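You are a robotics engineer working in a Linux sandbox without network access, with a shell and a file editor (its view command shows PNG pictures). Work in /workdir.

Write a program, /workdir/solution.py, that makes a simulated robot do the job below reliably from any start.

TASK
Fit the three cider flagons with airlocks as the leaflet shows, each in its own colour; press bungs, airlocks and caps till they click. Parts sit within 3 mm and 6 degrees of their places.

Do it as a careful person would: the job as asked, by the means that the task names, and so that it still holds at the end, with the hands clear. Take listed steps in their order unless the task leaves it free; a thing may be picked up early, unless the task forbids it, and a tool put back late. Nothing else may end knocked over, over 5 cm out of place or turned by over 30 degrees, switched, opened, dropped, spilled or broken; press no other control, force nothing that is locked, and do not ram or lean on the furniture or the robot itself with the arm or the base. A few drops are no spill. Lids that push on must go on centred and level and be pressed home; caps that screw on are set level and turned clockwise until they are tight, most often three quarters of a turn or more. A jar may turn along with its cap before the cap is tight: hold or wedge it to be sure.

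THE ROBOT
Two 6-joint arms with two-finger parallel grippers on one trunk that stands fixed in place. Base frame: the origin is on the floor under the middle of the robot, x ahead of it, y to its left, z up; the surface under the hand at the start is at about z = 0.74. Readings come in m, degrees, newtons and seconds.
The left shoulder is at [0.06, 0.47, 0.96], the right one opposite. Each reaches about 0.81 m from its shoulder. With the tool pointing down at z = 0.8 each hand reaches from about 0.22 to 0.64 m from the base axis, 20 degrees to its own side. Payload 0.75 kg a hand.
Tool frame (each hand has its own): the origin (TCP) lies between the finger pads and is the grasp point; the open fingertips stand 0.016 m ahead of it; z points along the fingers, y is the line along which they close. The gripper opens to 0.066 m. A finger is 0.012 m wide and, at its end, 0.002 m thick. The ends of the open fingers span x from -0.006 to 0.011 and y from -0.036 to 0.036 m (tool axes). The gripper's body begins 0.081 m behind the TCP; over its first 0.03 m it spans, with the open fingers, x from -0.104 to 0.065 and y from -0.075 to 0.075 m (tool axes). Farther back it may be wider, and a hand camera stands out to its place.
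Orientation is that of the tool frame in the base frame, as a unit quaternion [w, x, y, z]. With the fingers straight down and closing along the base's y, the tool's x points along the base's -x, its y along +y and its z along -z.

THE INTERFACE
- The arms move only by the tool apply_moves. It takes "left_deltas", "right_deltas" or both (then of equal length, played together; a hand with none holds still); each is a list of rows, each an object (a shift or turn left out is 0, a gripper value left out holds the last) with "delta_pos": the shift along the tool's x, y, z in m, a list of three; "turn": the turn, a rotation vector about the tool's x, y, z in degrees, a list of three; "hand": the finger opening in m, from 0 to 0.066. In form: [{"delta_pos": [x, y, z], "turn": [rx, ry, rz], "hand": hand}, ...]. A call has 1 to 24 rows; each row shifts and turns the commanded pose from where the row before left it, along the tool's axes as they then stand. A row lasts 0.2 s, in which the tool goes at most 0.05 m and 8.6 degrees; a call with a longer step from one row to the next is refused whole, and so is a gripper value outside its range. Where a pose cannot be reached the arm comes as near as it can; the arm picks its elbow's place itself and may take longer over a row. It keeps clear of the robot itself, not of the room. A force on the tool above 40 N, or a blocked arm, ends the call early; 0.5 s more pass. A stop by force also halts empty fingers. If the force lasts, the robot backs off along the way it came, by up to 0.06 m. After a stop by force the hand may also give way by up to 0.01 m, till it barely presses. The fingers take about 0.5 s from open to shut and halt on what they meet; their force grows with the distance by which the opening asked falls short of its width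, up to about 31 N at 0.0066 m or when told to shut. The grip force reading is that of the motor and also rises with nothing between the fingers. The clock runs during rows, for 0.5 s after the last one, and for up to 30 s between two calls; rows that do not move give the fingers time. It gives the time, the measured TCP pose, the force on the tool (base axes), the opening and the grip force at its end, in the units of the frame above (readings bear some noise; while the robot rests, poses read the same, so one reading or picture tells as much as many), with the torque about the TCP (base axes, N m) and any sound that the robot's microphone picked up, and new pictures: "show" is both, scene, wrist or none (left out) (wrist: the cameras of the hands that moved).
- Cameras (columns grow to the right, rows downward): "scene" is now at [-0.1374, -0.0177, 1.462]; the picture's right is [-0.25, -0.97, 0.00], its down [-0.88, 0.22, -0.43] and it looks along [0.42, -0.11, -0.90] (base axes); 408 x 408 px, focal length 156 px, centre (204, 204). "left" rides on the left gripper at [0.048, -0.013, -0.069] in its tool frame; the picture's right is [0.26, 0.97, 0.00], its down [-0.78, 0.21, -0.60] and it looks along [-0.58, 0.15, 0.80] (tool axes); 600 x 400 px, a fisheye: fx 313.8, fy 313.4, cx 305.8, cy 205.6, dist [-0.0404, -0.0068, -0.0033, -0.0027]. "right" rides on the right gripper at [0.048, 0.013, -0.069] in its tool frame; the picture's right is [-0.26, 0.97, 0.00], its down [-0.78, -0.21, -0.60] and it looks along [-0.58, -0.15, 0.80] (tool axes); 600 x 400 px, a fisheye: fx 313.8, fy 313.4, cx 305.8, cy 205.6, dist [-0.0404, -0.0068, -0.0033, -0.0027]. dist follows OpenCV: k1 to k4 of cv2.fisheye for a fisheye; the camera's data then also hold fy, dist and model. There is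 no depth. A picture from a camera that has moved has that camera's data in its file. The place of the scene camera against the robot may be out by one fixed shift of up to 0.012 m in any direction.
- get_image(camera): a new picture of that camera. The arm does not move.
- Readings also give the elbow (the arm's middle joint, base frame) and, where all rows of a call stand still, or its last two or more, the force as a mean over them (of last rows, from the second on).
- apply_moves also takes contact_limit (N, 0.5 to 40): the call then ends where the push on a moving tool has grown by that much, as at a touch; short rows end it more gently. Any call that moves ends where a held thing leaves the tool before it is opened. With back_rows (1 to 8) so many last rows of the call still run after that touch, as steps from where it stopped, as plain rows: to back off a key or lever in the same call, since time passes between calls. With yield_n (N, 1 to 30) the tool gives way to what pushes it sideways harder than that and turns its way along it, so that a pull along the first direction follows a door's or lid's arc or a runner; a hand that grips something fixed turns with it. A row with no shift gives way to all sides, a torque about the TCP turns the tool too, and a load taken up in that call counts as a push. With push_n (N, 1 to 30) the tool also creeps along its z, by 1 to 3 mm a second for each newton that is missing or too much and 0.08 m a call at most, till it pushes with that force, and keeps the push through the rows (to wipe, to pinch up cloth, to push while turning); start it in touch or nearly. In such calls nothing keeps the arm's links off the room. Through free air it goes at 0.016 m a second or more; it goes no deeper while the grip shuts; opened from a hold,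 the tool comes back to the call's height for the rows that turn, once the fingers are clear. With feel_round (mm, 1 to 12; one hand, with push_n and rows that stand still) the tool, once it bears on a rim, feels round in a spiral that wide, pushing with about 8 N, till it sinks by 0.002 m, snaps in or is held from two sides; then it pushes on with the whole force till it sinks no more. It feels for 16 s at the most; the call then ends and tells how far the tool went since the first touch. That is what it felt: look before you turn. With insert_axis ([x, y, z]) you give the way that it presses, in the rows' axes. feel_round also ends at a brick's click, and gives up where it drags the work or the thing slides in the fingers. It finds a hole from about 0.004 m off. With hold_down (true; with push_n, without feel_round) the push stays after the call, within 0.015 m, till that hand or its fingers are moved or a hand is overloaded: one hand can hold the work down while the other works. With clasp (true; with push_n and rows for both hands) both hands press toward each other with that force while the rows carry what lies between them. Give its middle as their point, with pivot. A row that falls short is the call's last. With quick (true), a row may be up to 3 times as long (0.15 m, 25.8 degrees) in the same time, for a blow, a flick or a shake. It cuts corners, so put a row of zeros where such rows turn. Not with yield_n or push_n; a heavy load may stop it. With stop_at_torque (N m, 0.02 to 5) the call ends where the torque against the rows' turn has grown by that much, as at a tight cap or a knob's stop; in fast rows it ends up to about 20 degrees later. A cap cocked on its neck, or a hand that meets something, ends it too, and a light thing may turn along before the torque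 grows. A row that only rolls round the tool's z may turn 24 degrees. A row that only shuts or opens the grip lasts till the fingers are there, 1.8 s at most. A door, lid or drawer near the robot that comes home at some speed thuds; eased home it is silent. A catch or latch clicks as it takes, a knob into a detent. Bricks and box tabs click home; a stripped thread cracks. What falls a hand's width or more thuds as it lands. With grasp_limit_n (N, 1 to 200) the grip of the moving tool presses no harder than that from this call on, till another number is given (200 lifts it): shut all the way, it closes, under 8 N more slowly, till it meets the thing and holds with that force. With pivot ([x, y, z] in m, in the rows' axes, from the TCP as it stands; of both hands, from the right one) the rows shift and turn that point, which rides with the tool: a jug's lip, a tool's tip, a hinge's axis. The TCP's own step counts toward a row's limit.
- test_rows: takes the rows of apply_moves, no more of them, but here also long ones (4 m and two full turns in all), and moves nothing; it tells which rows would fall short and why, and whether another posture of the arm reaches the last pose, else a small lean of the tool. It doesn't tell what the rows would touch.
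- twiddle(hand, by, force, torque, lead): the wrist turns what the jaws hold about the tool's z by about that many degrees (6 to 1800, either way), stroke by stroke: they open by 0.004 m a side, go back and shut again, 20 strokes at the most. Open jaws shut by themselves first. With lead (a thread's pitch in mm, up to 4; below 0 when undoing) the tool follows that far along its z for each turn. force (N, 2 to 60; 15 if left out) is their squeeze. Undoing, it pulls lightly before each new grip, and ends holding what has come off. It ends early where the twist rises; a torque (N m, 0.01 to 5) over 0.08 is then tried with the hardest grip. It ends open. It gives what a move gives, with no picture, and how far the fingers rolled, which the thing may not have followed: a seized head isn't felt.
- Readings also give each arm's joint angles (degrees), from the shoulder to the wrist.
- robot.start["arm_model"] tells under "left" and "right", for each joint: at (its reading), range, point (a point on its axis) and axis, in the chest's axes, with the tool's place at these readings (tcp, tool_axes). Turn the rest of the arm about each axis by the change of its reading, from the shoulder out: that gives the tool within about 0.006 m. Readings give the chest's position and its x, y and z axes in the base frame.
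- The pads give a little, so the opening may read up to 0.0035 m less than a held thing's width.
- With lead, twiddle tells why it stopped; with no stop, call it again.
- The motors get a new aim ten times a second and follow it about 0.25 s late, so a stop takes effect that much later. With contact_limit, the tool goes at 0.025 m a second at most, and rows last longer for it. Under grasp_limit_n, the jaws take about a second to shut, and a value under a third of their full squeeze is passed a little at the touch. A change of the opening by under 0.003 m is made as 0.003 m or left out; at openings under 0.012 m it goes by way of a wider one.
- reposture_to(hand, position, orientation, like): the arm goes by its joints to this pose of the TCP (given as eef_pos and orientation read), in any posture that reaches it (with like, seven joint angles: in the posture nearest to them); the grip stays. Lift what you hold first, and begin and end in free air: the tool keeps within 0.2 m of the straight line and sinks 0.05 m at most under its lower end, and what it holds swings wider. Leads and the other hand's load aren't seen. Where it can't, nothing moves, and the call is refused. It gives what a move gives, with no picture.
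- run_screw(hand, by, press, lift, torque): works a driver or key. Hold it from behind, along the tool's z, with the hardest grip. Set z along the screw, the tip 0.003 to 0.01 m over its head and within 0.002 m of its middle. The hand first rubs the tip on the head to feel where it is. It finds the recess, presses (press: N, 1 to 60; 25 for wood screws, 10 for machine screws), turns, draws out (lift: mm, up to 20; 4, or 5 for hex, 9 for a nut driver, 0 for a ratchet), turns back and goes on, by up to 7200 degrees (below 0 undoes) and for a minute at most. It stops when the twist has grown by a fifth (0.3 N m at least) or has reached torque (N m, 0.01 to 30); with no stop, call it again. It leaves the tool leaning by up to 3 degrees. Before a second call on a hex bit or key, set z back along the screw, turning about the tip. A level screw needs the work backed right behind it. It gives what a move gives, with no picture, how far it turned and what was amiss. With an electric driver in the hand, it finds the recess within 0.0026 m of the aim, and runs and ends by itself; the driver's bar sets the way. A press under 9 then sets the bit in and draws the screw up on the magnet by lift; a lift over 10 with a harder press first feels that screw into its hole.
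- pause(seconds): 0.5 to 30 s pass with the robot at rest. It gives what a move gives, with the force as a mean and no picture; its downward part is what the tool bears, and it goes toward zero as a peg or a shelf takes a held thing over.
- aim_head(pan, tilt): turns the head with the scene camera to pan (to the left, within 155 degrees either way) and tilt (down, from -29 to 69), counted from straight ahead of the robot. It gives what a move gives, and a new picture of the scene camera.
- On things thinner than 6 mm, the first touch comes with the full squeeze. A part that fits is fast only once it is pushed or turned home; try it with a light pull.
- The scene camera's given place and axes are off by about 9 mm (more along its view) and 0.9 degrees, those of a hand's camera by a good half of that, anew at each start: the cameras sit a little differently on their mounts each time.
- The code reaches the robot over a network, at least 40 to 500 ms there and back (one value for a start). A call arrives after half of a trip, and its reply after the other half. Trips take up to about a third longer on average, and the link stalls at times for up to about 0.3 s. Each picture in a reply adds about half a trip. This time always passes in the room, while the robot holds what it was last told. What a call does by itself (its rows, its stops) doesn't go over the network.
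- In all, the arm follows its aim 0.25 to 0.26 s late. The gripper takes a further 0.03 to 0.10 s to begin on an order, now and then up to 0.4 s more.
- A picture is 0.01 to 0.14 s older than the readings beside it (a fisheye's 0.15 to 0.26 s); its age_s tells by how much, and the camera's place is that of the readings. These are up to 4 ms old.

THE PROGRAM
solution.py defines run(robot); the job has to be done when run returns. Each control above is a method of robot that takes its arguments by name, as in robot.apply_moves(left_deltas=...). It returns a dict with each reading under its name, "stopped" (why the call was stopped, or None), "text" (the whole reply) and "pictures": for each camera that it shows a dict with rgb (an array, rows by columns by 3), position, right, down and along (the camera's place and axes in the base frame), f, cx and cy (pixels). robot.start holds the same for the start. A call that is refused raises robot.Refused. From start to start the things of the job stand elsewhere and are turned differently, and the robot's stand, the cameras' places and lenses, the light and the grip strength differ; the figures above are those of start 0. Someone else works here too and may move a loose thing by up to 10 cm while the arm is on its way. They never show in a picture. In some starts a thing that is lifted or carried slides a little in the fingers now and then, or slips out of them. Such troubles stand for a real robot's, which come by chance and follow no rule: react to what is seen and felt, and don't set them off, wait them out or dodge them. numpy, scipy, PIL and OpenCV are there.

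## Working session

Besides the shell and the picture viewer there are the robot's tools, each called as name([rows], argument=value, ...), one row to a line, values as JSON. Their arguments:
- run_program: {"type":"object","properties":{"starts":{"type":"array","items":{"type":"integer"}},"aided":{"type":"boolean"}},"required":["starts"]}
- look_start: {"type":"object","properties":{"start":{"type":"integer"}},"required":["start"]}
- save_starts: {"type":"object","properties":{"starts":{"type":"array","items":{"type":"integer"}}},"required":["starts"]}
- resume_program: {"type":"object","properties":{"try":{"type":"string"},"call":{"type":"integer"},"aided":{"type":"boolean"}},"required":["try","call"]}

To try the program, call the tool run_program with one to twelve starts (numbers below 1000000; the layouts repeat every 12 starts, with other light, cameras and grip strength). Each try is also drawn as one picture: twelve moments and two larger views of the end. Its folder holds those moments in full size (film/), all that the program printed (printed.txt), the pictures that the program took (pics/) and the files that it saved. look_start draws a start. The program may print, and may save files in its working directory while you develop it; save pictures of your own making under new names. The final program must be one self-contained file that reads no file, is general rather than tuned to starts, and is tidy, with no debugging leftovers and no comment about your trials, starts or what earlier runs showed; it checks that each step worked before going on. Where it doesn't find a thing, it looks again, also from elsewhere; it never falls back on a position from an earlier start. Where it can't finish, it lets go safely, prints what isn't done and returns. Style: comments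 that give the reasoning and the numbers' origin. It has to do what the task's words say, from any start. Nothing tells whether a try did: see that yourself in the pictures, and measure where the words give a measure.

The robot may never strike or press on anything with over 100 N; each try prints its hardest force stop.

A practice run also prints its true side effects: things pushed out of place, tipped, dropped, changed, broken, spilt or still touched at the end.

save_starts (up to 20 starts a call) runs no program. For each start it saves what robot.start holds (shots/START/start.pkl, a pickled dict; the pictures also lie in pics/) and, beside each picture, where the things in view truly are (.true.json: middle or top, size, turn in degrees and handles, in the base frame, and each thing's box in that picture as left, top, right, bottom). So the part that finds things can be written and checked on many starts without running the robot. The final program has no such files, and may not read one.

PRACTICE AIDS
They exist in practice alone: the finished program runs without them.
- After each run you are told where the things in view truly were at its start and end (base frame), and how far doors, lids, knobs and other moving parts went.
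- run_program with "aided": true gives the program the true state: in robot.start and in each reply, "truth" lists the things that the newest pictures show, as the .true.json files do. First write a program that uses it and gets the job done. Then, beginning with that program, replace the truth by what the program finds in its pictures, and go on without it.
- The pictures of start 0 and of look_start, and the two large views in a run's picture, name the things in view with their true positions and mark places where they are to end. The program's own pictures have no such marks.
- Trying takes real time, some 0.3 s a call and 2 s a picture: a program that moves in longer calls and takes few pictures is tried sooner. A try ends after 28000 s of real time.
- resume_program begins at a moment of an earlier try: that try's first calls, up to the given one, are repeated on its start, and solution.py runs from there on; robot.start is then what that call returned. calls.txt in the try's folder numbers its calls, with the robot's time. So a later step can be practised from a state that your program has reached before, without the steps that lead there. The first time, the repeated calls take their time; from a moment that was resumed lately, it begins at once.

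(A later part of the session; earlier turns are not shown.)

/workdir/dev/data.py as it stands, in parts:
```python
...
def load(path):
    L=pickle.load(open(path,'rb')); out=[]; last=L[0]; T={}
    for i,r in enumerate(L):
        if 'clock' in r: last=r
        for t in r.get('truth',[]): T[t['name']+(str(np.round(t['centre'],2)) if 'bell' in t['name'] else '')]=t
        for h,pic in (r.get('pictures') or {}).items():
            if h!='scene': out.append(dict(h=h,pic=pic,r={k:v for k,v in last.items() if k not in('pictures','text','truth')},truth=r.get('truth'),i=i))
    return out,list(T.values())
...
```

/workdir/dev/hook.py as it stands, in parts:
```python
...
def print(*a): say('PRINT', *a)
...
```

run_program(starts=[1,3,4,6], aided=true)

```text
start 1: the program ran to its end; ended at 1523 s after 806 calls; force stops 0; side effects: none; picture: runs/029_start1/film.png
truly, at the start (base frame, m): red neck ring middle [0.334, 0.011, 0.746], turned 142.0 degrees; float bell middle [0.303, -0.546, 0.761], turned -2.0 degrees; green neck ring middle [0.54, 0.075, 0.746], turned 138.0 degrees; float bell middle [0.59, -0.256, 0.761], turned -161.0 degrees; purple neck ring middle [0.388, 0.161, 0.746], turned -54.0 degrees; float bell middle [0.286, -0.604, 0.761], turned -96.0 degrees; red bung middle [0.558, -0.089, 0.753], turned -50.0 degrees; red airlock middle [0.606, -0.433, 0.757], turned 21.0 degrees; red dust cap middle [0.641, -0.577, 0.751], turned 155.0 degrees; green bung middle [0.589, 0.168, 0.753], turned -10.0 degrees; green airlock middle [0.541, -0.466, 0.757], turned -94.0 degrees; green dust cap middle [0.3, -0.417, 0.751], turned -174.0 degrees; purple bung middle [0.306, 0.16, 0.753], turned 153.0 degrees; purple airlock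 middle [0.331, -0.257, 0.757], turned -5.0 degrees; purple dust cap middle [0.586, -0.173, 0.751], turned -101.0 degrees; flagon carrier middle [0.45, -0.2, 0.81], turned -90.0 degrees
truly, at the end (base frame, m): red neck ring middle [0.449, -0.089, 0.858], turned 155.0 degrees; float bell middle [0.448, -0.309, 0.932], turned -99.0 degrees; green neck ring middle [0.449, -0.198, 0.858], turned 25.0 degrees; float bell middle [0.447, -0.198, 0.932], turned -146.0 degrees; purple neck ring middle [0.449, -0.307, 0.858], turned 84.0 degrees; red airlock middle [0.45, -0.088, 0.909], turned 129.0 degrees; red dust cap middle [0.45, -0.088, 0.948], turned -152.0 degrees; green bung middle [0.45, -0.198, 0.879], turned -143.0 degrees; green airlock middle [0.45, -0.198, 0.909], turned -113.0 degrees; green dust cap middle [0.45, -0.198, 0.948], turned 82.0 degrees; purple bung middle [0.449, -0.308, 0.879], turned 161.0 degrees; purple airlock middle [0.449, -0.308, 0.909], turned 166.0 degrees; purple dust cap middle [0.449, -0.308, 0.948], turned -145.0 degrees; airlock stand middle [0.417, -0.529, 0.753], turned -98.0 degrees

start 3: the program ran to its end; ended at 1820 s after 996 calls; force stops 0; side effects: none; picture: runs/029_start3/film.png
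truly, at the start (base frame, m): red neck ring middle [0.426, 0.333, 0.746], turned -153.0 degrees; green neck ring middle [0.699, 0.522, 0.746], turned -160.0 degrees; float bell middle [0.334, -0.317, 0.761], turned 166.0 degrees; purple neck ring middle [0.372, 0.111, 0.746], turned 154.0 degrees; float bell middle [0.345, -0.444, 0.761], turned 147.0 degrees; red bung middle [0.367, 0.423, 0.753], turned -63.0 degrees; red airlock middle [0.653, -0.371, 0.757], turned 67.0 degrees; red dust cap middle [0.646, -0.224, 0.751], turned 145.0 degrees; green bung middle [0.536, 0.354, 0.753], turned 67.0 degrees; green dust cap middle [0.618, -0.006, 0.751], turned -94.0 degrees; purple bung middle [0.377, 0.224, 0.753], turned 48.0 degrees; purple airlock middle [0.396, -0.176, 0.757], turned -9.0 degrees; purple dust cap middle [0.402, -0.095, 0.751], turned -3.0 degrees; airlock stand middle [0.495, -0.27, 0.753], turned -90.0 degrees; flagon carrier middle [0.5, 0.05, 0.81], turned -90.0 degrees
truly, at the end (base frame, m): red neck ring middle [0.5, 0.17, 0.858], turned 117.0 degrees; float bell middle [0.498, 0.061, 0.932], turned -132.0 degrees; green neck ring middle [0.499, 0.058, 0.858], turned 156.0 degrees; float bell middle [0.496, -0.053, 0.933], turned 83.0 degrees; purple neck ring middle [0.497, -0.051, 0.858], turned 131.0 degrees; red bung middle [0.501, 0.169, 0.879], turned 164.0 degrees; red airlock middle [0.501, 0.169, 0.909], turned 152.0 degrees; red dust cap middle [0.501, 0.169, 0.948], turned -140.0 degrees; green bung middle [0.499, 0.059, 0.879], turned 0.0 degrees; green airlock middle [0.499, 0.059, 0.909], turned -139.0 degrees; green dust cap middle [0.499, 0.059, 0.949], turned -80.0 degrees; purple bung middle [0.496, -0.051,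 0.88], turned -30.0 degrees; purple airlock middle [0.496, -0.051, 0.91], turned -176.0 degrees; purple dust cap middle [0.496, -0.052, 0.95], turned 118.0 degrees

start 4: the program ran to its end; ended at 1539 s after 867 calls; force stops 0; side effects: none; picture: runs/029_start4/film.png
truly, at the start (base frame, m): red neck ring middle [0.373, 0.087, 0.746], turned -84.0 degrees; float bell middle [0.385, -0.139, 0.761], turned 84.0 degrees; green neck ring middle [0.656, 0.262, 0.746], turned -32.0 degrees; float bell middle [0.335, -0.323, 0.761], turned -24.0 degrees; purple neck ring middle [0.357, 0.238, 0.746], turned 4.0 degrees; float bell middle [0.653, -0.459, 0.761], turned -157.0 degrees; red bung middle [0.638, 0.401, 0.753], turned 2.0 degrees; red airlock middle [0.408, -0.435, 0.757], turned 130.0 degrees; red dust cap middle [0.397, -0.059, 0.751], turned -127.0 degrees; green bung middle [0.585, 0.185, 0.753], turned 83.0 degrees; green airlock middle [0.39, -0.31, 0.757], turned -87.0 degrees; green dust cap middle [0.66, -0.238, 0.751], turned -13.0 degrees; purple bung middle [0.491, 0.328, 0.753], turned 31.0 degrees; purple airlock middle [0.635, -0.009, 0.757], turned 123.0 degrees; purple dust cap middle [0.593, -0.309, 0.751], turned -14.0 degrees; flagon carrier middle [0.5, -0.05, 0.81], turned -90.0 degrees
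truly, at the end (base frame, m): red neck ring middle [0.499, 0.054, 0.858], turned 42.0 degrees; float bell middle [0.501, -0.058, 0.932], turned 152.0 degrees; green neck ring middle [0.5, -0.057, 0.858], turned -25.0 degrees; float bell middle [0.501, -0.167, 0.932], turned 103.0 degrees; purple neck ring middle [0.501, -0.166, 0.858], turned -80.0 degrees; float bell middle [0.627, 0.307, 0.754], turned -114.0 degrees; red bung middle [0.572, 0.329, 0.758], turned 67.0 degrees; red airlock middle [0.6, 0.318, 0.757], turned 70.0 degrees; red dust cap middle [0.357, -0.098, 0.751], turned -165.0 degrees; green airlock middle [0.501, -0.056, 0.909], turned -172.0 degrees; green dust cap middle [0.66, -0.238, 0.751], turned -13.0 degrees; purple bung middle [0.502, -0.166, 0.879], turned -37.0 degrees; purple airlock middle [0.502, -0.166, 0.909], turned 64.0 degrees; purple dust cap middle [0.593, -0.309, 0.751], turned -14.0 degrees

start 6: the program ran to its end; ended at 1557 s after 860 calls; force stops 0; side effects: none; picture: runs/029_start6/film.png
truly, at the start (base frame, m): red neck ring middle [0.358, 0.34, 0.746], turned 88.0 degrees; green neck ring middle [0.508, 0.367, 0.746], turned -117.0 degrees; float bell middle [0.545, -0.407, 0.761], turned -145.0 degrees; purple neck ring middle [0.503, 0.252, 0.746], turned 171.0 degrees; float bell middle [0.309, -0.436, 0.761], turned 128.0 degrees; red bung middle [0.662, 0.248, 0.753], turned -132.0 degrees; red airlock middle [0.549, -0.014, 0.757], turned -34.0 degrees; red dust cap middle [0.338, -0.229, 0.751], turned -16.0 degrees; green bung middle [0.546, 0.449, 0.753], turned 147.0 degrees; green airlock middle [0.601, -0.312, 0.757], turned -115.0 degrees; green dust cap middle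 [0.359, -0.353, 0.751], turned 134.0 degrees; purple bung middle [0.388, 0.249, 0.753], turned 158.0 degrees; purple airlock middle [0.327, -0.072, 0.757], turned 126.0 degrees; purple dust cap middle [0.558, -0.089, 0.751], turned 56.0 degrees; flagon carrier middle [0.45, 0.0, 0.81], turned -90.0 degrees; airlock stand middle [0.445, -0.32, 0.753], turned -90.0 degrees
truly, at the end (base frame, m): red neck ring middle [0.446, 0.105, 0.858], turned -151.0 degrees; float bell middle [0.442, -0.003, 0.932], turned 114.0 degrees; green neck ring middle [0.444, -0.004, 0.858], turned 131.0 degrees; float bell middle [0.439, -0.115, 0.932], turned -103.0 degrees; purple neck ring middle [0.44, -0.116, 0.858], turned -160.0 degrees; float bell middle [0.448, 0.104, 0.932], turned -97.0 degrees; red bung middle [0.447, 0.105, 0.879], turned -63.0 degrees; red airlock middle [0.447, 0.105, 0.909], turned -92.0 degrees; red dust cap middle [0.447, 0.105, 0.949], turned 74.0 degrees; green bung middle [0.443, -0.005, 0.879], turned 32.0 degrees; green airlock middle [0.443, -0.005, 0.909], turned -159.0 degrees; green dust cap middle [0.443, -0.005, 0.949], turned -98.0 degrees; purple bung middle [0.44, -0.115, 0.879], turned -158.0 degrees; purple airlock middle [0.44, -0.115, 0.909], turned -36.0 degrees; purple dust cap middle [0.44, -0.115, 0.948], turned 29.0 degrees
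```

```bash
cd /workdir/runs; for s in 1 3 4 6; do echo == $s; grep -E "PRINT|Trace|real|REACH" 029_start$s/log.txt | cut -c1-170; done
```

```text
== 1
126 PRINT fitting the purple ring: the purple ring is not where it was
806 PRINT all three airlocks are fitted
806 real time 985.5282237529755
== 3
494 PRINT fitting the green airlock: the green airlock did not click
503 PRINT fitting the green airlock: the green airlock did not click
515 PRINT fitting the green airlock: the green airlock did not click
529 PRINT fitting the green airlock: the green airlock did not click
541 PRINT fitting the green airlock: the green airlock did not click
553 PRINT fitting the green airlock: the green airlock did not click
563 PRINT fitting the green airlock: the green airlock did not click
572 PRINT fitting the green airlock: the green airlock did not click
996 PRINT all three airlocks are fitted
996 real time 1115.841080904007
== 4
127 PRINT moving the purple airlock: the purple airlock has been moved
664 PRINT fitting the red airlock: the red airlock did not click
675 PRINT fitting the red airlock: the red airlock did not click
866 PRINT stopped: the flagons are not to be seen
867 PRINT not done: white bell, red cap, green cap, purple cap
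867 real time 989.0484747886658
== 6
48 PRINT moving the purple airlock: the purple airlock is not where it was
465 PRINT fitting the green airlock: the green airlock did not click
707 PRINT fitting the green cap: the green cap did not click
720 PRINT fitting the green cap: the green cap did not click
733 PRINT fitting the green cap: the green cap did not click
742 PRINT fitting the green cap: the green cap did not click
751 PRINT fitting the green cap: the green cap did not click
760 PRINT fitting the green cap: the green cap did not click
769 PRINT fitting the green cap: the green cap did not click
860 PRINT all three airlocks are fitted
860 real time 1025.1467893123627
```

```bash
cd /workdir/runs; awk '$1>=635 && $1<=760' 029_start4/log.txt | grep -v "go[0-9]" | cut -c1-170
```

```text
639      v101 see_held red airlock q 0.73 n 285 moved [ 0.3  0.1 -0.3] 1.6° est-true [ 3.2 -4.   2.3] ttilt 1
639      v101 see_row brown flagon q 0.75 n 199 moved [0.4 0.3 0.2] 0.2° est-true [ 4.  -3.7  2.6] ttilt 0
639    line_up off 1.7 in -6.7
651      v102 see_held red airlock q 0.83 n 292 moved [-0.4 -0.1 -0. ] 2.3° est-true [ 3.  -3.7  2.3] ttilt 3
651      v102 see_row brown flagon q 0.71 n 182 moved [-0.3 -0.1  0.1] 0.0° est-true [ 3.6 -3.8  2.7] ttilt 0
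651    line_up off 0.2 in 15.3
654 press_home red airlock clock 1158.8
654 arrive left lean 20 roll 0 cost 0.1 q [-44  42  47   1  73  -2] clock 1158.8
658        grip 0.0 24.8
659      v103 see_row brown flagon q 0.77 n 841 moved [3.  2.5 3.1] 0.2° est-true [ 6.6 -1.3  3.1] ttilt 0
659      v103 see_fitted red airlock q 0.77 n 304 moved [-0.3 -0.   0.9] 0.2° est-true [ 5.4 -1.4  2.9] ttilt 0
664 PRINT fitting the red airlock: the red airlock did not click
664 press_home red airlock clock 1183.3
664 arrive left lean 20 roll 0 cost 0.1 q [-45  43  46   7  74 -19] clock 1183.3
666        grip 0.0 25.0
667      v104 see_row brown flagon q 0.79 n 873 moved [-0.1  0.2  2.6] 0.2° est-true [ 6.5 -1.2  2.6] ttilt 0
667      v104 see_fitted red airlock q 0.76 n 310 moved [-0.  -0.2  0.8] 0.3° est-true [ 5.4 -1.3  2.4] ttilt 0
675 PRINT fitting the red airlock: the red airlock did not click
675 press_home red airlock clock 1198.4
675 arrive left lean 20 roll 0 cost 0.1 q [-41  43  45  -5  75  16] clock 1198.4
677        grip 0.0 24.8
678      v105 see_row brown flagon q 0.80 n 650 moved [ 0.1 -0.7  3.3] 0.3° est-true [ 6.6 -1.9  3.3] ttilt 0
678      v105 see_fitted red airlock q 0.76 n 299 moved [ 0.  -0.1  0.5] 0.1° est-true [ 5.6 -1.   2.9] ttilt 0
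686        push [507.9  52.6 964. ] F [ 14.8 -12.2   6.6]
687        push [507.6  52.8 964. ] F [ 12.5 -10.    7.8]
688        push [507.4  53.  963.8] F [ 6.8 -4.9  7.5]
689        push [507.   53.5 963.7] F [ 5.  -2.8  9.2]
690        push [506.3  53.7 963.5] F [ 13.6 -10.8  16.7]
691        push [506.   54.1 963.4] F [ 13.8 -10.8  20.3]
692   !! snap None 
692        push [506.3  54.4 963. ] F [ 7.2 -4.4 16.2]
694 prepare bell clock 1224.5
694 take white bell [ 389.4 -141.7  761.5] clock 1224.5
694 arrive right lean 20 roll 0 cost 0.1 q [ 54  35  97 -28  46  94] clock 1224.5
699      v106 see_loose white bell q 0.86 n 152 moved [-0.9 -0.6  4.3] 0.6° est-true [ 3.4 -3.4  4.8] ttilt 0
701      v107 see_loose white bell q 0.93 n 185 moved [ 0.3 -0.   4. ] 0.6° est-true [ 3.7 -3.4  4.5] ttilt 0
711        grip 20.8 18.8
713      v108 see_held white bell q 0.91 n 153 moved [ 0.   0.1 -0.2] 0.5° est-true [ 3.7 -3.1  4. ] ttilt 1
713 insert 1 clock 1261.0
713 arrive right lean 20 roll -1 cost 0.3 q [44 40 50 -1 70 -3] clock 1261.0
715      v109 see_held white bell q 0.91 n 153 moved [-0.1 -0.1 -0.1] 0.0° est-true [ 4.3 -3.7  4.7] ttilt 1
715      v109 see_row brown flagon q 0.73 n 810 moved [-0.5 -1.9  4.4] 0.2° est-true [ 4.9 -3.7  4.4] ttilt 0
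715    line_up off 6.6 in -33.4
722      v110 see_held white bell q 0.93 n 157 moved [-0.1 -0.   0. ] 0.1° est-true [ 4.1 -3.9  4.5] ttilt 1
722      v110 see_row brown flagon q 0.74 n 840 moved [-0.4  0.  -0.3] 0.1° est-true [ 4.5 -3.7  4.1] ttilt 0
722    line_up off 1.0 in -3.5
733      v111 see_held white bell q 0.89 n 152 moved [ 0. -0.  0.] 0.2° est-true [ 4.6 -3.2  4.1] ttilt 0
733      v111 see_row brown flagon q 0.78 n 764 moved [-0.1  0.   0.6] 0.1° est-true [ 4.4 -3.7  4.7] ttilt 0
733    line_up off 1.4 in 26.6
736 press_home white bell clock 1294.5
737      v112 see_row brown flagon q 0.72 n 793 moved [ 0.4 -0.3  4.5] 0.2° est-true [ 4.9 -3.9  4.5] ttilt 0
737      v112 see_fitted white bell q 0.84 n 132 moved [ 0.  -1.9 -0.3] 0.5° est-true [ 4.7 -3.9  4.2] ttilt 0
737 take white bell [ 338.3 -326.3  761.5] clock 1295.4
737 arrive right lean 10 roll 0 cost 0.2 q [ 33  19 124 -12  43 138] clock 1295.4
741      v113 see_loose white bell q 0.84 n 137 moved [-0.8 -0.6  3.3] 0.1° est-true [ 2.5 -3.9  3.8] ttilt 0
743      v114 see_loose white bell q 0.91 n 182 moved [ 0.2 -0.2  3.4] 0.1° est-true [ 2.7 -4.1  3.9] ttilt 0
747        grip 20.8 19.5
749      v115 see_held white bell q 0.90 n 159 moved [-0.4 -0.3  0.2] 0.7° est-true [ 2.1 -3.6  3.5] ttilt 1
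749 insert 0 clock 1315.9
749 arrive right lean 10 roll 1 cost 0.0 q [35 31 65 -1 75  4] clock 1315.9
751      v116 see_held white bell q 0.84 n 151 moved [-0.3 -0.1  0.2] 0.1° est-true [ 3.8 -4.3  4.7] ttilt 1
751      v116 see_row brown flagon q 0.77 n 1044 moved [-0.1 -0.5  4.2] 0.1° est-true [ 3.2 -4.4  4.2] ttilt 0
751    line_up off 1.5 in -35.5
758      v117 see_held white bell q 0.76 n 136 moved [ 0.   0.  -0.1] 0.1° est-true [ 3.9 -3.9  3.8] ttilt 1
758      v117 see_row brown flagon q 0.78 n 1036 moved [-0.   0.2  0.3] 0.0° est-true [ 3.2 -4.2  4.5] ttilt 0
758    line_up off 1.7 in -0.3
```

View /workdir/runs/029_start4/film.png

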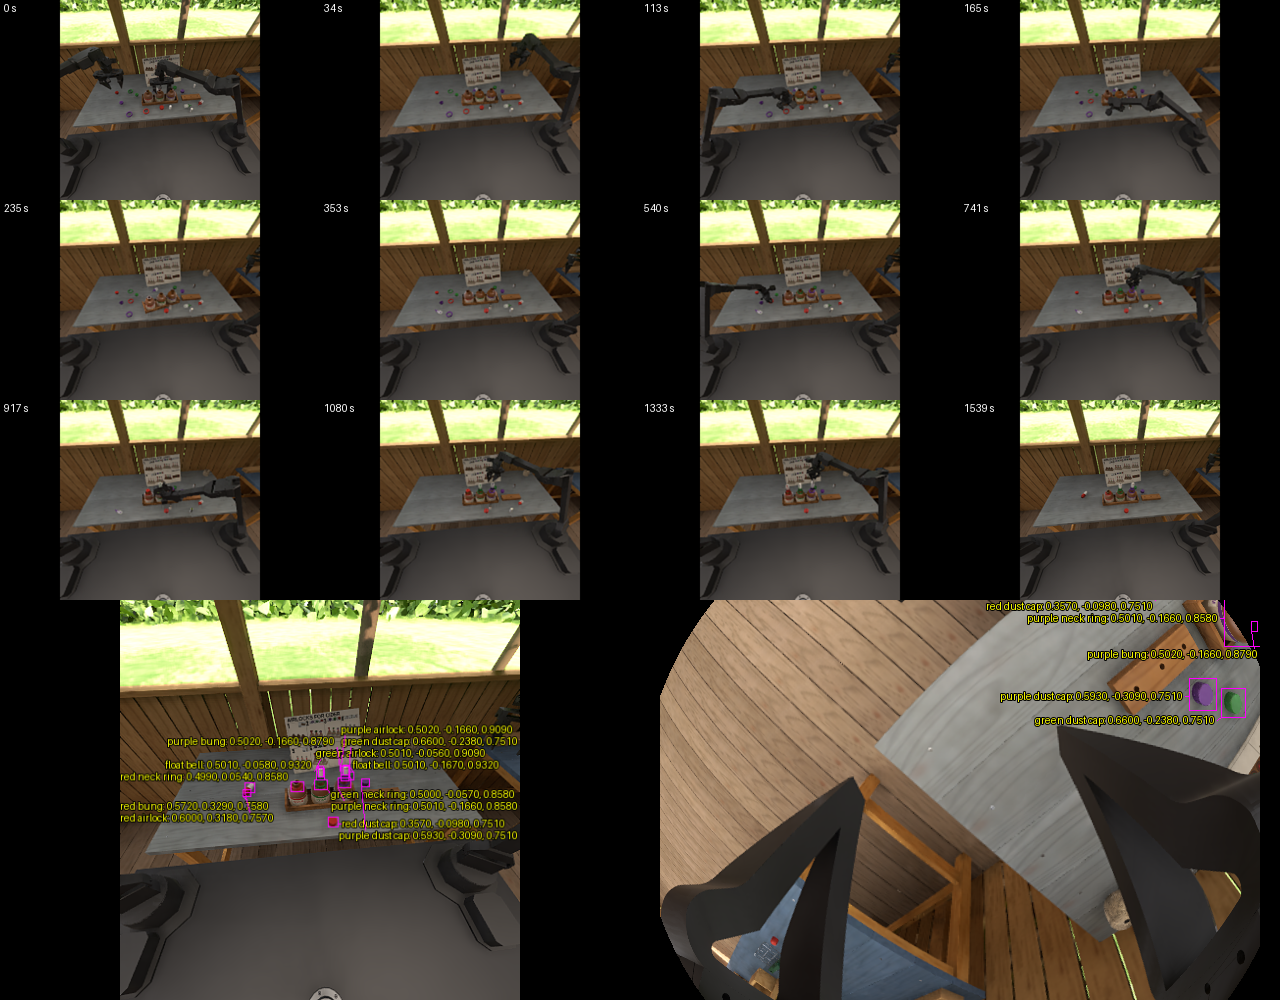

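```bash
cd /workdir/runs; awk '$1>=654 && $1<=693' 029_start4/log.txt | grep "go[0-9]" | cut -c1-170; echo; awk '$1>=770 && $1<=867' 029_start4/log.txt | cut -c1-170 | tail -n 62
```

```text
660        go6 z 972.5 miss [ 0.2 -0.3 -1.2] F [ 18.1 -17.6   4.9] 
661        go1 z 967.4 miss [ 0.5  0.8 -0.4] F [ 17.9 -17.3   3.9] 
662        go1 z 961.5 miss [1.2 0.5 2.8] F [ 17.4 -16.8   4.3] 
668        go6 z 972.1 miss [ 0.6  0.5 -1.6] F [ 18.7 -19.3   4. ] 
669        go1 z 966.8 miss [ 0.1 -0.8  1.4] F [ 16.7 -18.3   2.8] 
670        go1 z 966.8 miss [ 1.  -0.1  1. ] F [  9.5 -10.4   0.4] 
671        go1 z 966.8 miss [ 0.7 -0.3  1.1] F [10.3 -9.8  1.3] 
672        go1 z 966.8 miss [-0.   0.2 -1. ] F [ 17.1 -16.9   4.7] 
673        go1 z 961.1 miss [ 0.4 -0.3  3.1] F [ 15.7 -15.9   5. ] 
679        go6 z 972.7 miss [ 2.   0.2 -0. ] F [ 19.6 -16.5   4.3] 
680        go1 z 967.3 miss [-0.4 -0.6 -1.3] F [ 18.6 -16.    2.8] 
681        go1 z 967.3 miss [ 0.7 -0.5  3.3] F [-11.3   8.9  -5.2] 
682        go1 z 967.3 miss [ 0.7 -0.3  3.5] F [ 5.1 -4.6 -1.7] 
683        go1 z 967.3 miss [ 0.6 -0.2  3.7] F [ 3.2 -3.9 -1.7] 
684        go1 z 967.3 miss [1.9 1.3 1.4] F [ 1.8 -2.   3.1] 
685        go1 z 961.7 miss [3.3 1.2 3.3] F [ 15.1 -12.8   3.9] 

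773 take white bell [ 656.2 -466.1  761.5] clock 1351.5
773 arrive right lean 40 roll 0 cost 0.1 q [ 13  52  71 -50  50  95] clock 1351.5
776      v120 see_loose white bell q 0.90 n 147 moved [-1.1  0.5  3.7] 0.7° est-true [ 2.1 -6.6  4.2] ttilt 0
777        go5 z 809.7 miss [-1.9 -0.5  0.8] F [3.3 2.  3.1] 
778      v121 see_loose white bell q 0.88 n 165 moved [-0.1 -0.2  3.8] 0.8° est-true [ 2.  -6.8  4.3] ttilt 0
779        go1 z 800.0 miss [-3.1 -1.5 -0.1] F [-9.  -2.7  3.4] 
780        go1 z 800.0 miss [-2.7 -0.7 -1.9] F [-11.8  -2.4   3.8] 
781        go1 z 800.0 miss [-2.5 -0.7 -2.6] F [-14.6  -3.9   2.3] 
782        go1 z 800.0 miss [-0.4 -0.1  1.5] F [ 3.6  0.9 -5.3] 
783        go1 z 800.0 miss [-0.7  0.5 -1.3] F [-3.5 -1.5  3.5] 
784        go1 z 790.9 miss [-2.1 -1.7 -1.9] F [-12.9  -3.2   4.5] 
785        go1 z 790.9 miss [0.7 0.5 1.5] F [ 1.9  0.1 -6.5] 
786        go1 z 790.9 miss [-0.4 -0.2 -1. ] F [-2.8 -0.5  2.3] 
787        grip 20.9 17.6
789      v122 see_held white bell q 0.95 n 156 moved [ 0.1 -0.2  0.1] 0.7° est-true [ 1.7 -6.4  4.3] ttilt 0
789 insert 2 clock 1376.4
789 arrive right lean 39 roll -0 cost 1.6 q [50 44 49  1 47 -5] clock 1376.4
791      v123 see_held white bell q 0.90 n 149 moved [-0.1 -0.2 -0.1] 0.2° est-true [ 5.3 -3.6  4.8] ttilt 1
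791      v123 see_row brown flagon q 0.68 n 179 moved [-0.4  0.3  4.6] 0.2° est-true [ 5.7 -4.   4.6] ttilt 0
791    line_up off 16.9 in -26.2
792        go4 z 1005.9 miss [ 1.5 -1.7 -2.9] F [-13.5 -18.   -4.6] 
793        go1 z 998.9 miss [1.8 0.1 5.6] F [ 4.5  6.5 -0.7] 
794        go1 z 998.9 miss [1.8 0.1 6. ] F [ 9.9 10.1  1.3] 
795        go1 z 998.9 miss [1.6 0.4 6.3] F [ 9.5 10.7  1.1] 
796        go1 z 998.9 miss [1.7 0.2 6.5] F [ 9.4 11.6  2. ] 
797        go1 z 998.9 miss [1.3 0.1 7.4] F [6.  9.4 1.5] 
798      v124 see_held white bell q 0.85 n 140 moved [-0.1 -0.1  0. ] 0.0° est-true [ 5.3 -3.6  5.5] ttilt 0
798      v124 see_row brown flagon q 0.68 n 179 moved [-0.1 -0.1  0.4] 0.1° est-true [ 5.5 -4.1  5. ] ttilt 0
798    line_up off 2.3 in -12.5
799        go1 z 995.7 miss [2.6 1.  8.4] F [13.  16.   4.1] 
800        go1 z 995.7 miss [1.9 0.9 8.2] F [ 4.1  5.7 -1.1] 
801        go1 z 995.7 miss [2.7 1.  7.6] F [14.  16.5  4.3] 
802        go1 z 995.7 miss [1.7 0.5 6.8] F [-2.9 -2.9 -4.2] 
803        go1 z 995.7 miss [2.  0.3 7.1] F [ 9.2 10.5  1.4] 
804        go1 z 992.2 miss [ 1.8 -0.   5.7] F [14.9 17.6  4.2] 
805        go8 z 992.2 miss [1.9 0.2 2.1] F [ 8.7  8.  -1.3] 
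806      v125 see_held white bell q 0.92 n 151 moved [-0.   0.1  0. ] 0.1° est-true [ 5.5 -3.1  5.4] ttilt 1
806      v125 see_row brown flagon q 0.67 n 198 moved [ 0.2  0.5 -0. ] 0.1° est-true [ 5.8 -3.6  4.9] ttilt 0
806      v125 see_row brown flagon q 0.67 n 200 moved [0.2 0.5 4.9] 0.2° est-true [ 5.8 -3.6  4.9] ttilt 0
806    line_up off 2.1 in -0.4
807        go1 z 997.2 miss [1.3 0.2 5. ] F [-10.5 -11.6  -5.6] 
808        go1 z 995.7 miss [ 1.3 -0.1  1.9] F [14.8 17.1  2.5] 
809        go1 z 995.7 miss [ 1.3 -0.2  2.1] F [12.2 16.1  2.8] 
810        go1 z 995.7 miss [ 1.3 -0.3  2.2] F [12.1 14.5  2. ] 
811        go1 z 995.7 miss [ 1.4 -1.4  2.2] F [ 0.4  1.3 -2.7] 
812        go1 z 995.7 miss [ 0.5 -0.3  3.6] F [-12.4 -14.6  -4.8] 
813        go1 z 992.2 miss [ 1.4 -0.5  5.7] F [4.  6.4 3.6] 
814        go8 z 992.2 miss [ 2.5 -1.5 -2.3] F [12.1 12.7 -0.4] 
815        go1 z 988.7 miss [ 0.9 -0.5 -1. ] F [13.8 15.8  1.4] 
816        go1 z 985.2 miss [ 1.6 -1.2 -0. ] F [11.8 11.8  0.3] 
817        go1 z 981.7 miss [ 0.6 -0.2  1.9] F [-5.8 -6.  -1.9] 
818        go1 z 968.2 miss [ 0.5 -0.4 -4.2] F [3.7 2.9 4. ] 
819      v126 see_held white bell q 0.87 n 144 moved [ 0.2  0.3 -0.1] 0.1° est-true [ 5.3 -3.1  5. ] ttilt 1
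819      v126 see_row brown flagon q 0.79 n 282 moved [ 0.3  0.2 -0.3] 0.2° est-true [ 6.1 -3.4  4.7] ttilt 0
819    line_up off 0.9 in 30.6
822   !! pop None 
822 press_home white bell clock 1430.9
823      v127 see_row brown flagon q 0.17 n 17 moved [-1.9  4.7  2.4] 0.1° est-true [4.1 1.3 2.4] ttilt 0
823 find_row  clock 1431.8
866 PRINT stopped: the flagons are not to be seen
867 PRINT not done: white bell, red cap, green cap, purple cap
867 real time 989.0484747886658
```

```bash
cd /workdir; cat dev/r2.py; cat dev/r1.py; python - <<'E'
import pickle,numpy as np
D=pickle.load(open('runs/029_start4/d.pkl','rb'))
for i in range(816,824):
    c=D['calls'][i]; print(i+1,c['clock'],c['right_eef_pos'],c['right_width'],c['right_ft_force'],c['right_joint angles'],c.get('heard'))
E
sed -n 817,824p runs/029_start4/calls.txt | cut -c1-400
```

```text
from lib import *
R=Run(sys.argv[1]); ims=[]
for a in sys.argv[2:]:
    n,who,size=a.split(':'); n=int(n); v=R.view(n)
    f=max([f for f in R.fits if f['n']==n and who in f['who']],key=lambda f:f['fit'][3])
    ims.append(crop(v,None,f['fit'][0],f['fit'][1],float(size)/1000,500,text='%d %s'%(n,who)))
sheet(ims,3)
from lib import *
R=Run(sys.argv[1]); ims=[]
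for a in sys.argv[2:]:
    n,who,size=a.split(':'); n=int(n); v=R.view(n)
    f=max([f for f in R.fits if f['n']==n and who in f['who']],key=lambda f:f['fit'][3])
    b=unpack(f['body']); oth=[unpack(o) for o in f['others']]; g=measure(v,b,f['prior'],oth) if not os.environ.get('OLD') else Fit(*f['fit'])
    ims.append(crop(v,b[0],g.pos,g.R,float(size)/1000,500,oth,'%d %s q%.2f'%(n,who,g.quality),at=g.pos-float(os.environ.get('DZ',0))*MM*UP))
sheet(ims,3)
817 1418.2 [0.4953, 0.0518, 0.9807] 0.0209 [-5.8, -6.0, -1.9] [50.0, 44.0, 0.0, 46.2, 0.9, 49.8, -4.6] None
818 1419.5 [0.4951, 0.0516, 0.9611] 0.0209 [3.7, 2.9, 4.0] [50.0, 44.6, 0.0, 48.6, 0.9, 47.4, -4.6] None
819 1420.3 [0.4951, 0.0515, 0.9606] 0.0209 [2.8, 3.5, 5.8] [50.0, 44.6, 0.0, 48.7, 0.9, 47.4, -4.6] None
820 1422.5 [0.4953, 0.0517, 0.9602] 0.0209 [0.7, 0.7, -0.4] [50.0, 44.6, 0.0, 48.7, 0.5, 47.3, -4.6] None
821 1428.3 [0.4949, 0.0524, 0.9613] 0.0246 [2.4, 3.0, 0.1] [50.0, 44.5, 0.0, 48.7, 0.8, 47.1, -4.3] None
822 1430.9 [0.4956, 0.0347, 1.0223] 0.0319 [16.2, 18.5, 3.6] [48.8, 40.7, 0.0, 44.1, 1.6, 55.7, -5.9] pop
823 1431.8 [0.4955, 0.0345, 1.0223] 0.0319 [15.5, 17.1, 3.1] [48.8, 40.6, 0.0, 44.1, 1.6, 55.7, -5.9] None
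824 1434.4 [0.4819, -0.0953, 1.0412] 0.0319 [-3.2, -2.2, -6.5] [41.9, 40.0, 0.0, 33.5, -0.8, 95.5, -2.3] None
817 1418.2 s apply_moves
818 1419.5 s apply_moves
819 1420.3 s apply_moves
820 1422.5 s apply_moves
821 1428.3 s apply_moves
822 1430.9 s apply_moves
823 1431.8 s apply_moves
824 1434.4 s apply_moves
```

```bash
cd /workdir; python - <<'E'
import pickle,numpy as np
D=pickle.load(open('runs/029_start4/d.pkl','rb'))
for i in range(789,818):
    c=D['calls'][i]; print(i+1,c['right_eef_pos'],c['right_ft_force'],c['right_joint angles'],c['right_wrist_torque'])
E
cd dev; python r1.py 029_start4 122:held:40 126:held:50 124:held:50 108:held:40 111:held:50 117:held:50
```

```text
790 [0.4962, 0.0349, 1.018] [-11.7, -14.8, -4.1] [48.9, 40.7, 0.0, 44.8, 1.2, 54.9, -5.6] [0.05, -0.15, -0.03]
791 [0.4956, 0.0352, 1.0172] [-14.1, -15.9, -6.1] [48.9, 40.9, 0.0, 44.5, 1.5, 55.3, -5.8] [0.12, -0.15, -0.02]
792 [0.4962, 0.05, 1.0001] [-13.5, -18.0, -4.6] [49.9, 44.4, 0.0, 41.6, 0.3, 54.5, -4.1] [-0.13, 0.16, 0.03]
793 [0.4965, 0.0518, 1.0016] [4.5, 6.5, -0.7] [49.9, 44.4, 0.0, 41.6, 0.7, 54.0, -4.7] [0.1, -0.13, 0.01]
794 [0.4965, 0.0518, 1.002] [9.9, 10.1, 1.3] [49.9, 44.3, 0.0, 41.5, 0.7, 54.0, -4.7] [-0.02, 0.07, 0.06]
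795 [0.4963, 0.0521, 1.0023] [9.2, 10.7, 0.1] [50.0, 44.3, 0.0, 41.6, 0.7, 54.0, -4.7] [-0.02, 0.1, 0.03]
796 [0.4964, 0.0519, 1.0025] [9.4, 11.6, 2.0] [50.0, 44.3, 0.0, 41.6, 0.6, 54.0, -4.1] [-0.02, -0.04, -0.04]
797 [0.496, 0.0518, 1.0034] [6.0, 9.4, 1.5] [50.0, 44.2, 0.0, 41.5, 0.7, 54.1, -4.6] [-0.22, 0.1, -0.02]
798 [0.4962, 0.0521, 1.0038] [9.3, 12.1, 2.8] [50.0, 44.2, 0.0, 41.5, 0.7, 53.9, -4.7] [-0.2, 0.12, -0.03]
799 [0.4971, 0.0526, 1.0013] [13.0, 16.0, 4.1] [49.9, 44.2, 0.0, 42.1, 0.6, 53.1, -4.2] [-0.14, 0.19, -0.01]
800 [0.4964, 0.0525, 1.0011] [4.1, 5.7, -1.1] [49.9, 44.2, 0.0, 42.2, 0.8, 53.2, -4.8] [0.15, -0.15, -0.02]
801 [0.4972, 0.0526, 1.0005] [14.0, 16.5, 4.3] [49.9, 44.1, 0.0, 42.4, 0.7, 52.8, -4.3] [-0.17, 0.2, 0.02]
802 [0.4962, 0.0521, 0.9997] [-2.9, -2.9, -4.2] [49.9, 44.1, 0.0, 42.4, 0.8, 53.2, -4.7] [0.12, -0.2, -0.01]
803 [0.4965, 0.0519, 1.0] [9.2, 10.5, 1.4] [49.9, 44.1, 0.0, 42.4, 0.6, 53.2, -4.2] [-0.06, 0.13, 0.06]
804 [0.4963, 0.0516, 0.9951] [14.9, 17.6, 4.2] [49.9, 44.1, 0.0, 43.4, 0.6, 52.4, -4.2] [-0.18, 0.15, 0.05]
805 [0.4964, 0.0518, 0.9915] [8.7, 8.0, -1.3] [50.1, 44.3, 0.0, 43.5, 0.0, 52.3, -4.0] [0.16, -0.08, 0.04]
806 [0.4963, 0.0518, 0.9918] [8.1, 7.6, -1.5] [50.1, 44.3, 0.0, 43.5, 0.0, 52.3, -4.0] [0.11, -0.07, 0.03]
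807 [0.4976, 0.052, 0.9994] [-10.5, -11.6, -5.6] [50.1, 44.2, 0.0, 42.5, -0.4, 52.8, -4.0] [0.21, -0.09, 0.03]
808 [0.4961, 0.0519, 0.9948] [14.8, 17.1, 2.5] [50.1, 44.2, 0.0, 43.2, 0.2, 52.6, -4.0] [-0.13, 0.05, -0.02]
809 [0.4961, 0.0518, 0.995] [12.2, 16.1, 2.8] [50.1, 44.1, 0.0, 43.2, 0.2, 52.6, -4.0] [-0.1, 0.01, -0.04]
810 [0.4961, 0.0517, 0.9951] [12.1, 14.5, 2.0] [50.1, 44.1, 0.0, 43.2, 0.2, 52.6, -4.0] [-0.07, 0.02, -0.01]
811 [0.4962, 0.0505, 0.995] [0.4, 1.3, -2.7] [49.8, 44.1, 0.0, 43.2, 1.0, 52.9, -4.9] [0.1, -0.15, -0.06]
812 [0.4953, 0.0516, 0.9964] [-12.4, -14.6, -4.8] [50.1, 44.0, 0.0, 43.0, 0.4, 53.0, -3.9] [0.13, -0.05, 0.02]
813 [0.4962, 0.0515, 0.9951] [4.0, 6.4, 3.6] [50.0, 44.1, 0.0, 43.4, 0.4, 52.4, -4.0] [-0.23, 0.09, -0.02]
814 [0.4973, 0.0505, 0.987] [12.1, 12.7, -0.4] [49.8, 44.5, 0.0, 43.8, 0.9, 52.2, -5.0] [0.18, -0.06, 0.0]
815 [0.4956, 0.0514, 0.9848] [13.8, 15.8, 1.4] [49.8, 44.0, 0.0, 45.2, 1.3, 50.9, -4.9] [-0.21, 0.06, 0.01]
816 [0.4963, 0.0508, 0.9823] [11.8, 11.8, 0.3] [50.0, 44.0, 0.0, 45.9, 0.5, 50.1, -4.4] [0.1, 0.0, -0.01]
817 [0.4953, 0.0518, 0.9807] [-5.8, -6.0, -1.9] [50.0, 44.0, 0.0, 46.2, 0.9, 49.8, -4.6] [0.14, -0.2, -0.01]
818 [0.4951, 0.0516, 0.9611] [3.7, 2.9, 4.0] [50.0, 44.6, 0.0, 48.6, 0.9, 47.4, -4.6] [-0.15, 0.2, 0.0]
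```

View /workdir/v/a.png

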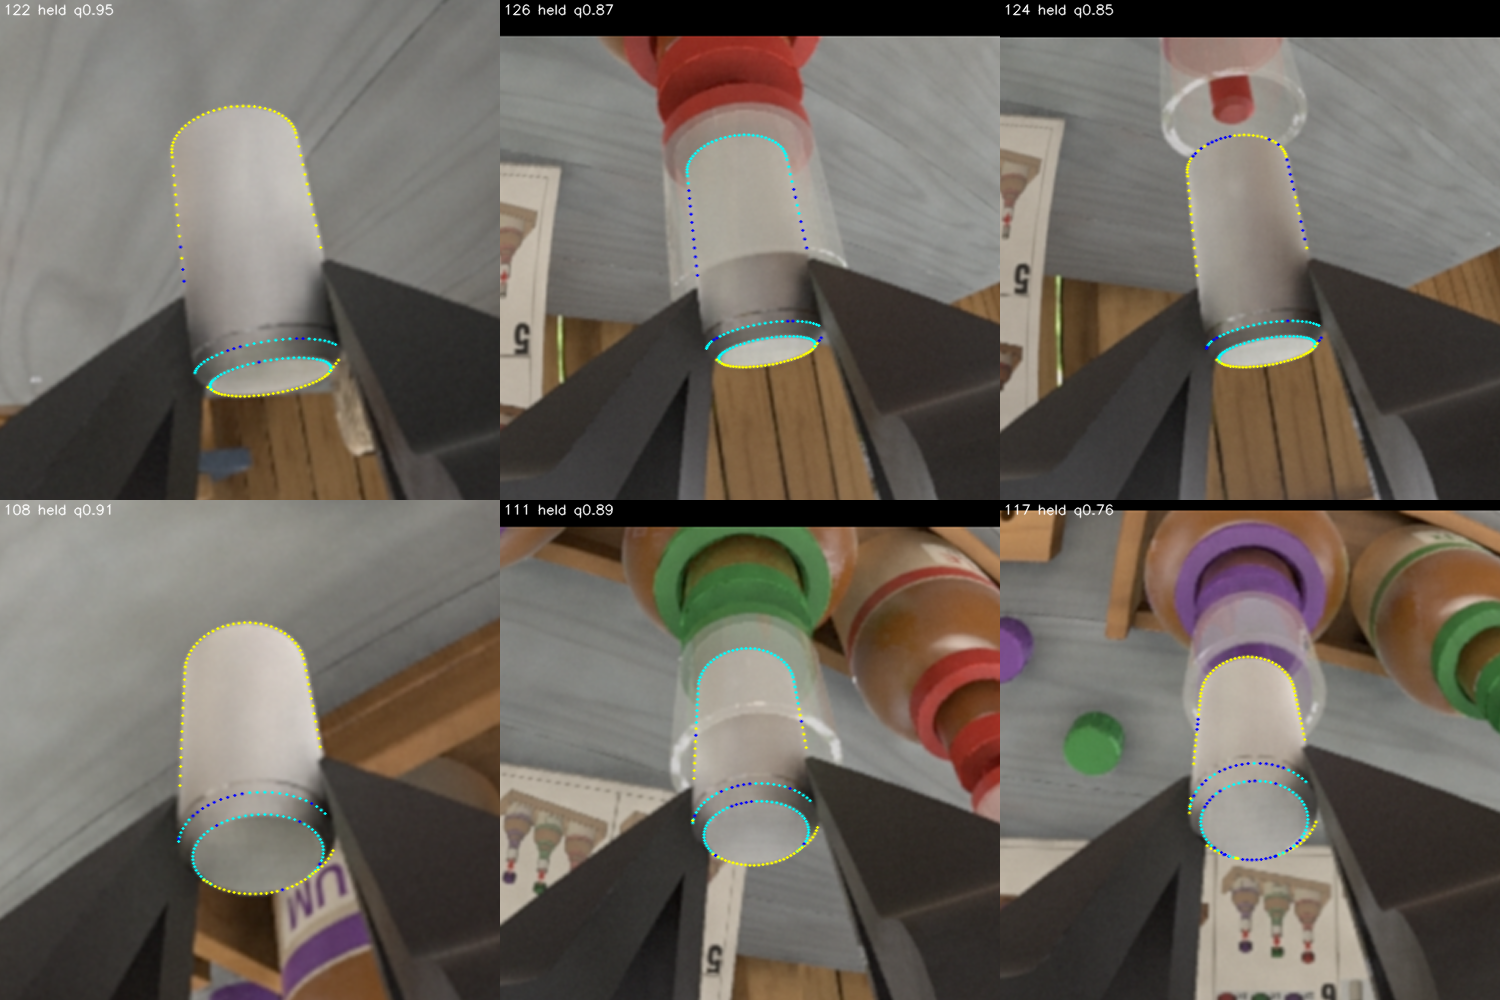

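```bash
cd /workdir/runs; cat 02[239]_*/log.txt | awk '/^[0-9]+ (take|press_home|insert|swing|put_down)/{w=$2" "$3" "$4; if($2=="take")k=$4} /!!/{print k, substr(w,1,5), $3,$4,$5}' | sort | uniq -c; awk '$1>=484 && $1<=590' 029_start3/log.txt | grep -vE "see_row|grip" | cut -c1-140 | head -50
```

```text
     21 airlock press snap None 
      8 airlock swing None stopped in
      1 bell inser pop None 
     21 bung press snap None 
      7 cap inser pop None 
      3 cap inser snap None 
     11 cap press snap None 
      1 cap press snap, pop None
      5 cap swing None stopped in
484      v82 see_fitted green airlock q 0.60 n 276 moved [ 0.3 -0.1  1. ] 0.5° est-true [6.5 1.2 4.1] ttilt 0
484      v82 see_fitted green airlock q 0.62 n 256 moved [ 0.4  0.2 -4.7] 0.8° est-true [6.6 1.4 4.4] ttilt 0
485        go6 z 973.5 miss [-2.  -0.2 -2. ] F [ 14.7 -14.1   3.1] 
486        go1 z 968.5 miss [ 0.1  2.2 -2.9] F [ 8.5 -8.5  3.4] 
487        go1 z 968.5 miss [ 0.3  1.2 -2.2] F [-11.5  11.1  -3.2] 
488        go1 z 968.5 miss [-0.   0.7 -2.3] F [-2.9  2.8  1. ] 
489        go1 z 968.5 miss [ 0.3  0.5 -1. ] F [-15.1  14.7  -5.1] 
490        go1 z 962.5 miss [ 0.5 -0.2  2.5] F [10.2 -9.5  2.2] 
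491        push [505.9  60.2 965. ] F [ 6.8 -6.1  2.6]
492        push [504.9  61.6 964.7] F [ 15.4 -13.5   9.7]
494 PRINT fitting the green airlock: the green airlock did not click
494 press_home green airlock clock 928.8
494 arrive left lean 20 roll 0 cost 0.1 q [-41  41  49  -5  74  15] clock 928.8
497      v83 see_fitted green airlock q 0.69 n 295 moved [-0.3  0.2  1. ] 0.4° est-true [6.1 1.  3.9] ttilt 0
498        go6 z 973.3 miss [-0.3  0.  -1.1] F [ 14.9 -12.5   2.5] 
499        go1 z 968.3 miss [-0.3  0.  -1.5] F [ 18.9 -16.4   4.1] 
500        go1 z 968.3 miss [-0.1 -0.2 -0.6] F [-8.2  6.6 -5.9] 
501        go1 z 962.3 miss [0.1 0.5 2.7] F [ 17.2 -15.3   4.5] 
503 PRINT fitting the green airlock: the green airlock did not click
503 press_home green airlock clock 942.4
503 arrive left lean 20 roll 0 cost 0.1 q [-45  43  46   7  76 -21] clock 942.4
506      v84 see_fitted green airlock q 0.65 n 290 moved [-0.1  0.1  1.3] 0.6° est-true [6.4 1.5 4.1] ttilt 0
506      v84 see_fitted green airlock q 0.64 n 288 moved [-0.2  0.1 -4.6] 0.7° est-true [6.3 1.5 4.2] ttilt 0
507        go6 z 973.2 miss [-0.8 -1.3  2.8] F [ 15.8 -15.1   4.8] 
508        go1 z 968.5 miss [-0.5  1.7 -2.7] F [ 10.3 -10.8   4.1] 
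509        go1 z 968.5 miss [-0.5  1.  -1.3] F [-14.7  14.9  -5.7] 
510        go1 z 968.5 miss [ 1.  -0.9  0.7] F [-2.1  3.3  1. ] 
511        go1 z 968.5 miss [-0.7  2.1 -1.4] F [ 13.9 -12.9   1.2] 
512        go1 z 968.5 miss [ 2.1 -2.7  6.7] F [ 6.5 -7.3  3.7] 
513        go1 z 962.2 miss [-0.3 -0.6  2.9] F [ 16.3 -17.4   5.4] 
515 PRINT fitting the green airlock: the green airlock did not click
515 press_home green airlock clock 960.9
515 arrive left lean 20 roll 0 cost 0.2 q [-39  43  45 -10  77  32] clock 960.9
518      v85 see_fitted green airlock q 0.74 n 306 moved [-0.3 -0.1  1.3] 0.2° est-true [6.2 0.8 3.9] ttilt 0
519        go6 z 973.0 miss [ 0.6  0.  -0.5] F [ 19.1 -15.    4.7] 
520        go1 z 968.3 miss [ 0.9 -0.6  3.3] F [ 14.6 -11.9   2.8] 
521        go1 z 968.3 miss [ 0.7 -1.5  3.5] F [ 7.5 -6.7  4.6] 
522        go1 z 968.3 miss [ 0.9 -0.5  2.3] F [ 5.  -5.5  3.2] 
523        go1 z 968.3 miss [ 0.7 -0.3  0.4] F [ 8.7 -7.5  4.6] 
524        go1 z 962.0 miss [ 0.5 -0.2  3.6] F [ 15.1 -13.    4.5] 
525        push [506.4  59.6 965.1] F [ 12.4 -10.1   4.7]
526        push [505.6  59.9 965. ] F [ 7.8 -6.4  5.5]
527        push [505.1  60.3 964.6] F [ 15.9 -12.4  12.6]
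529 PRINT fitting the green airlock: the green airlock did not click
529 press_home green airlock clock 982.2
529 arrive left lean 20 roll 0 cost 0.3 q [-46  46  41  12  81 -37] clock 982.2
532      v86 see_fitted green airlock q 0.62 n 260 moved [-0.   0.2  1. ] 0.2° est-true [6.9 1.8 3.4] ttilt 0
532      v86 see_fitted green airlock q 0.61 n 258 moved [-0.1  0.1 -4.9] 0.3° est-true [6.9 1.8 3.5] ttilt 0
533        go6 z 972.8 miss [-0.  -1.5  3.1] F [-6.8  6.8  0.7] 
534        go1 z 967.8 miss [-0.1  0.  -2.7] F [ 7.7 -8.6 11.5] 
```

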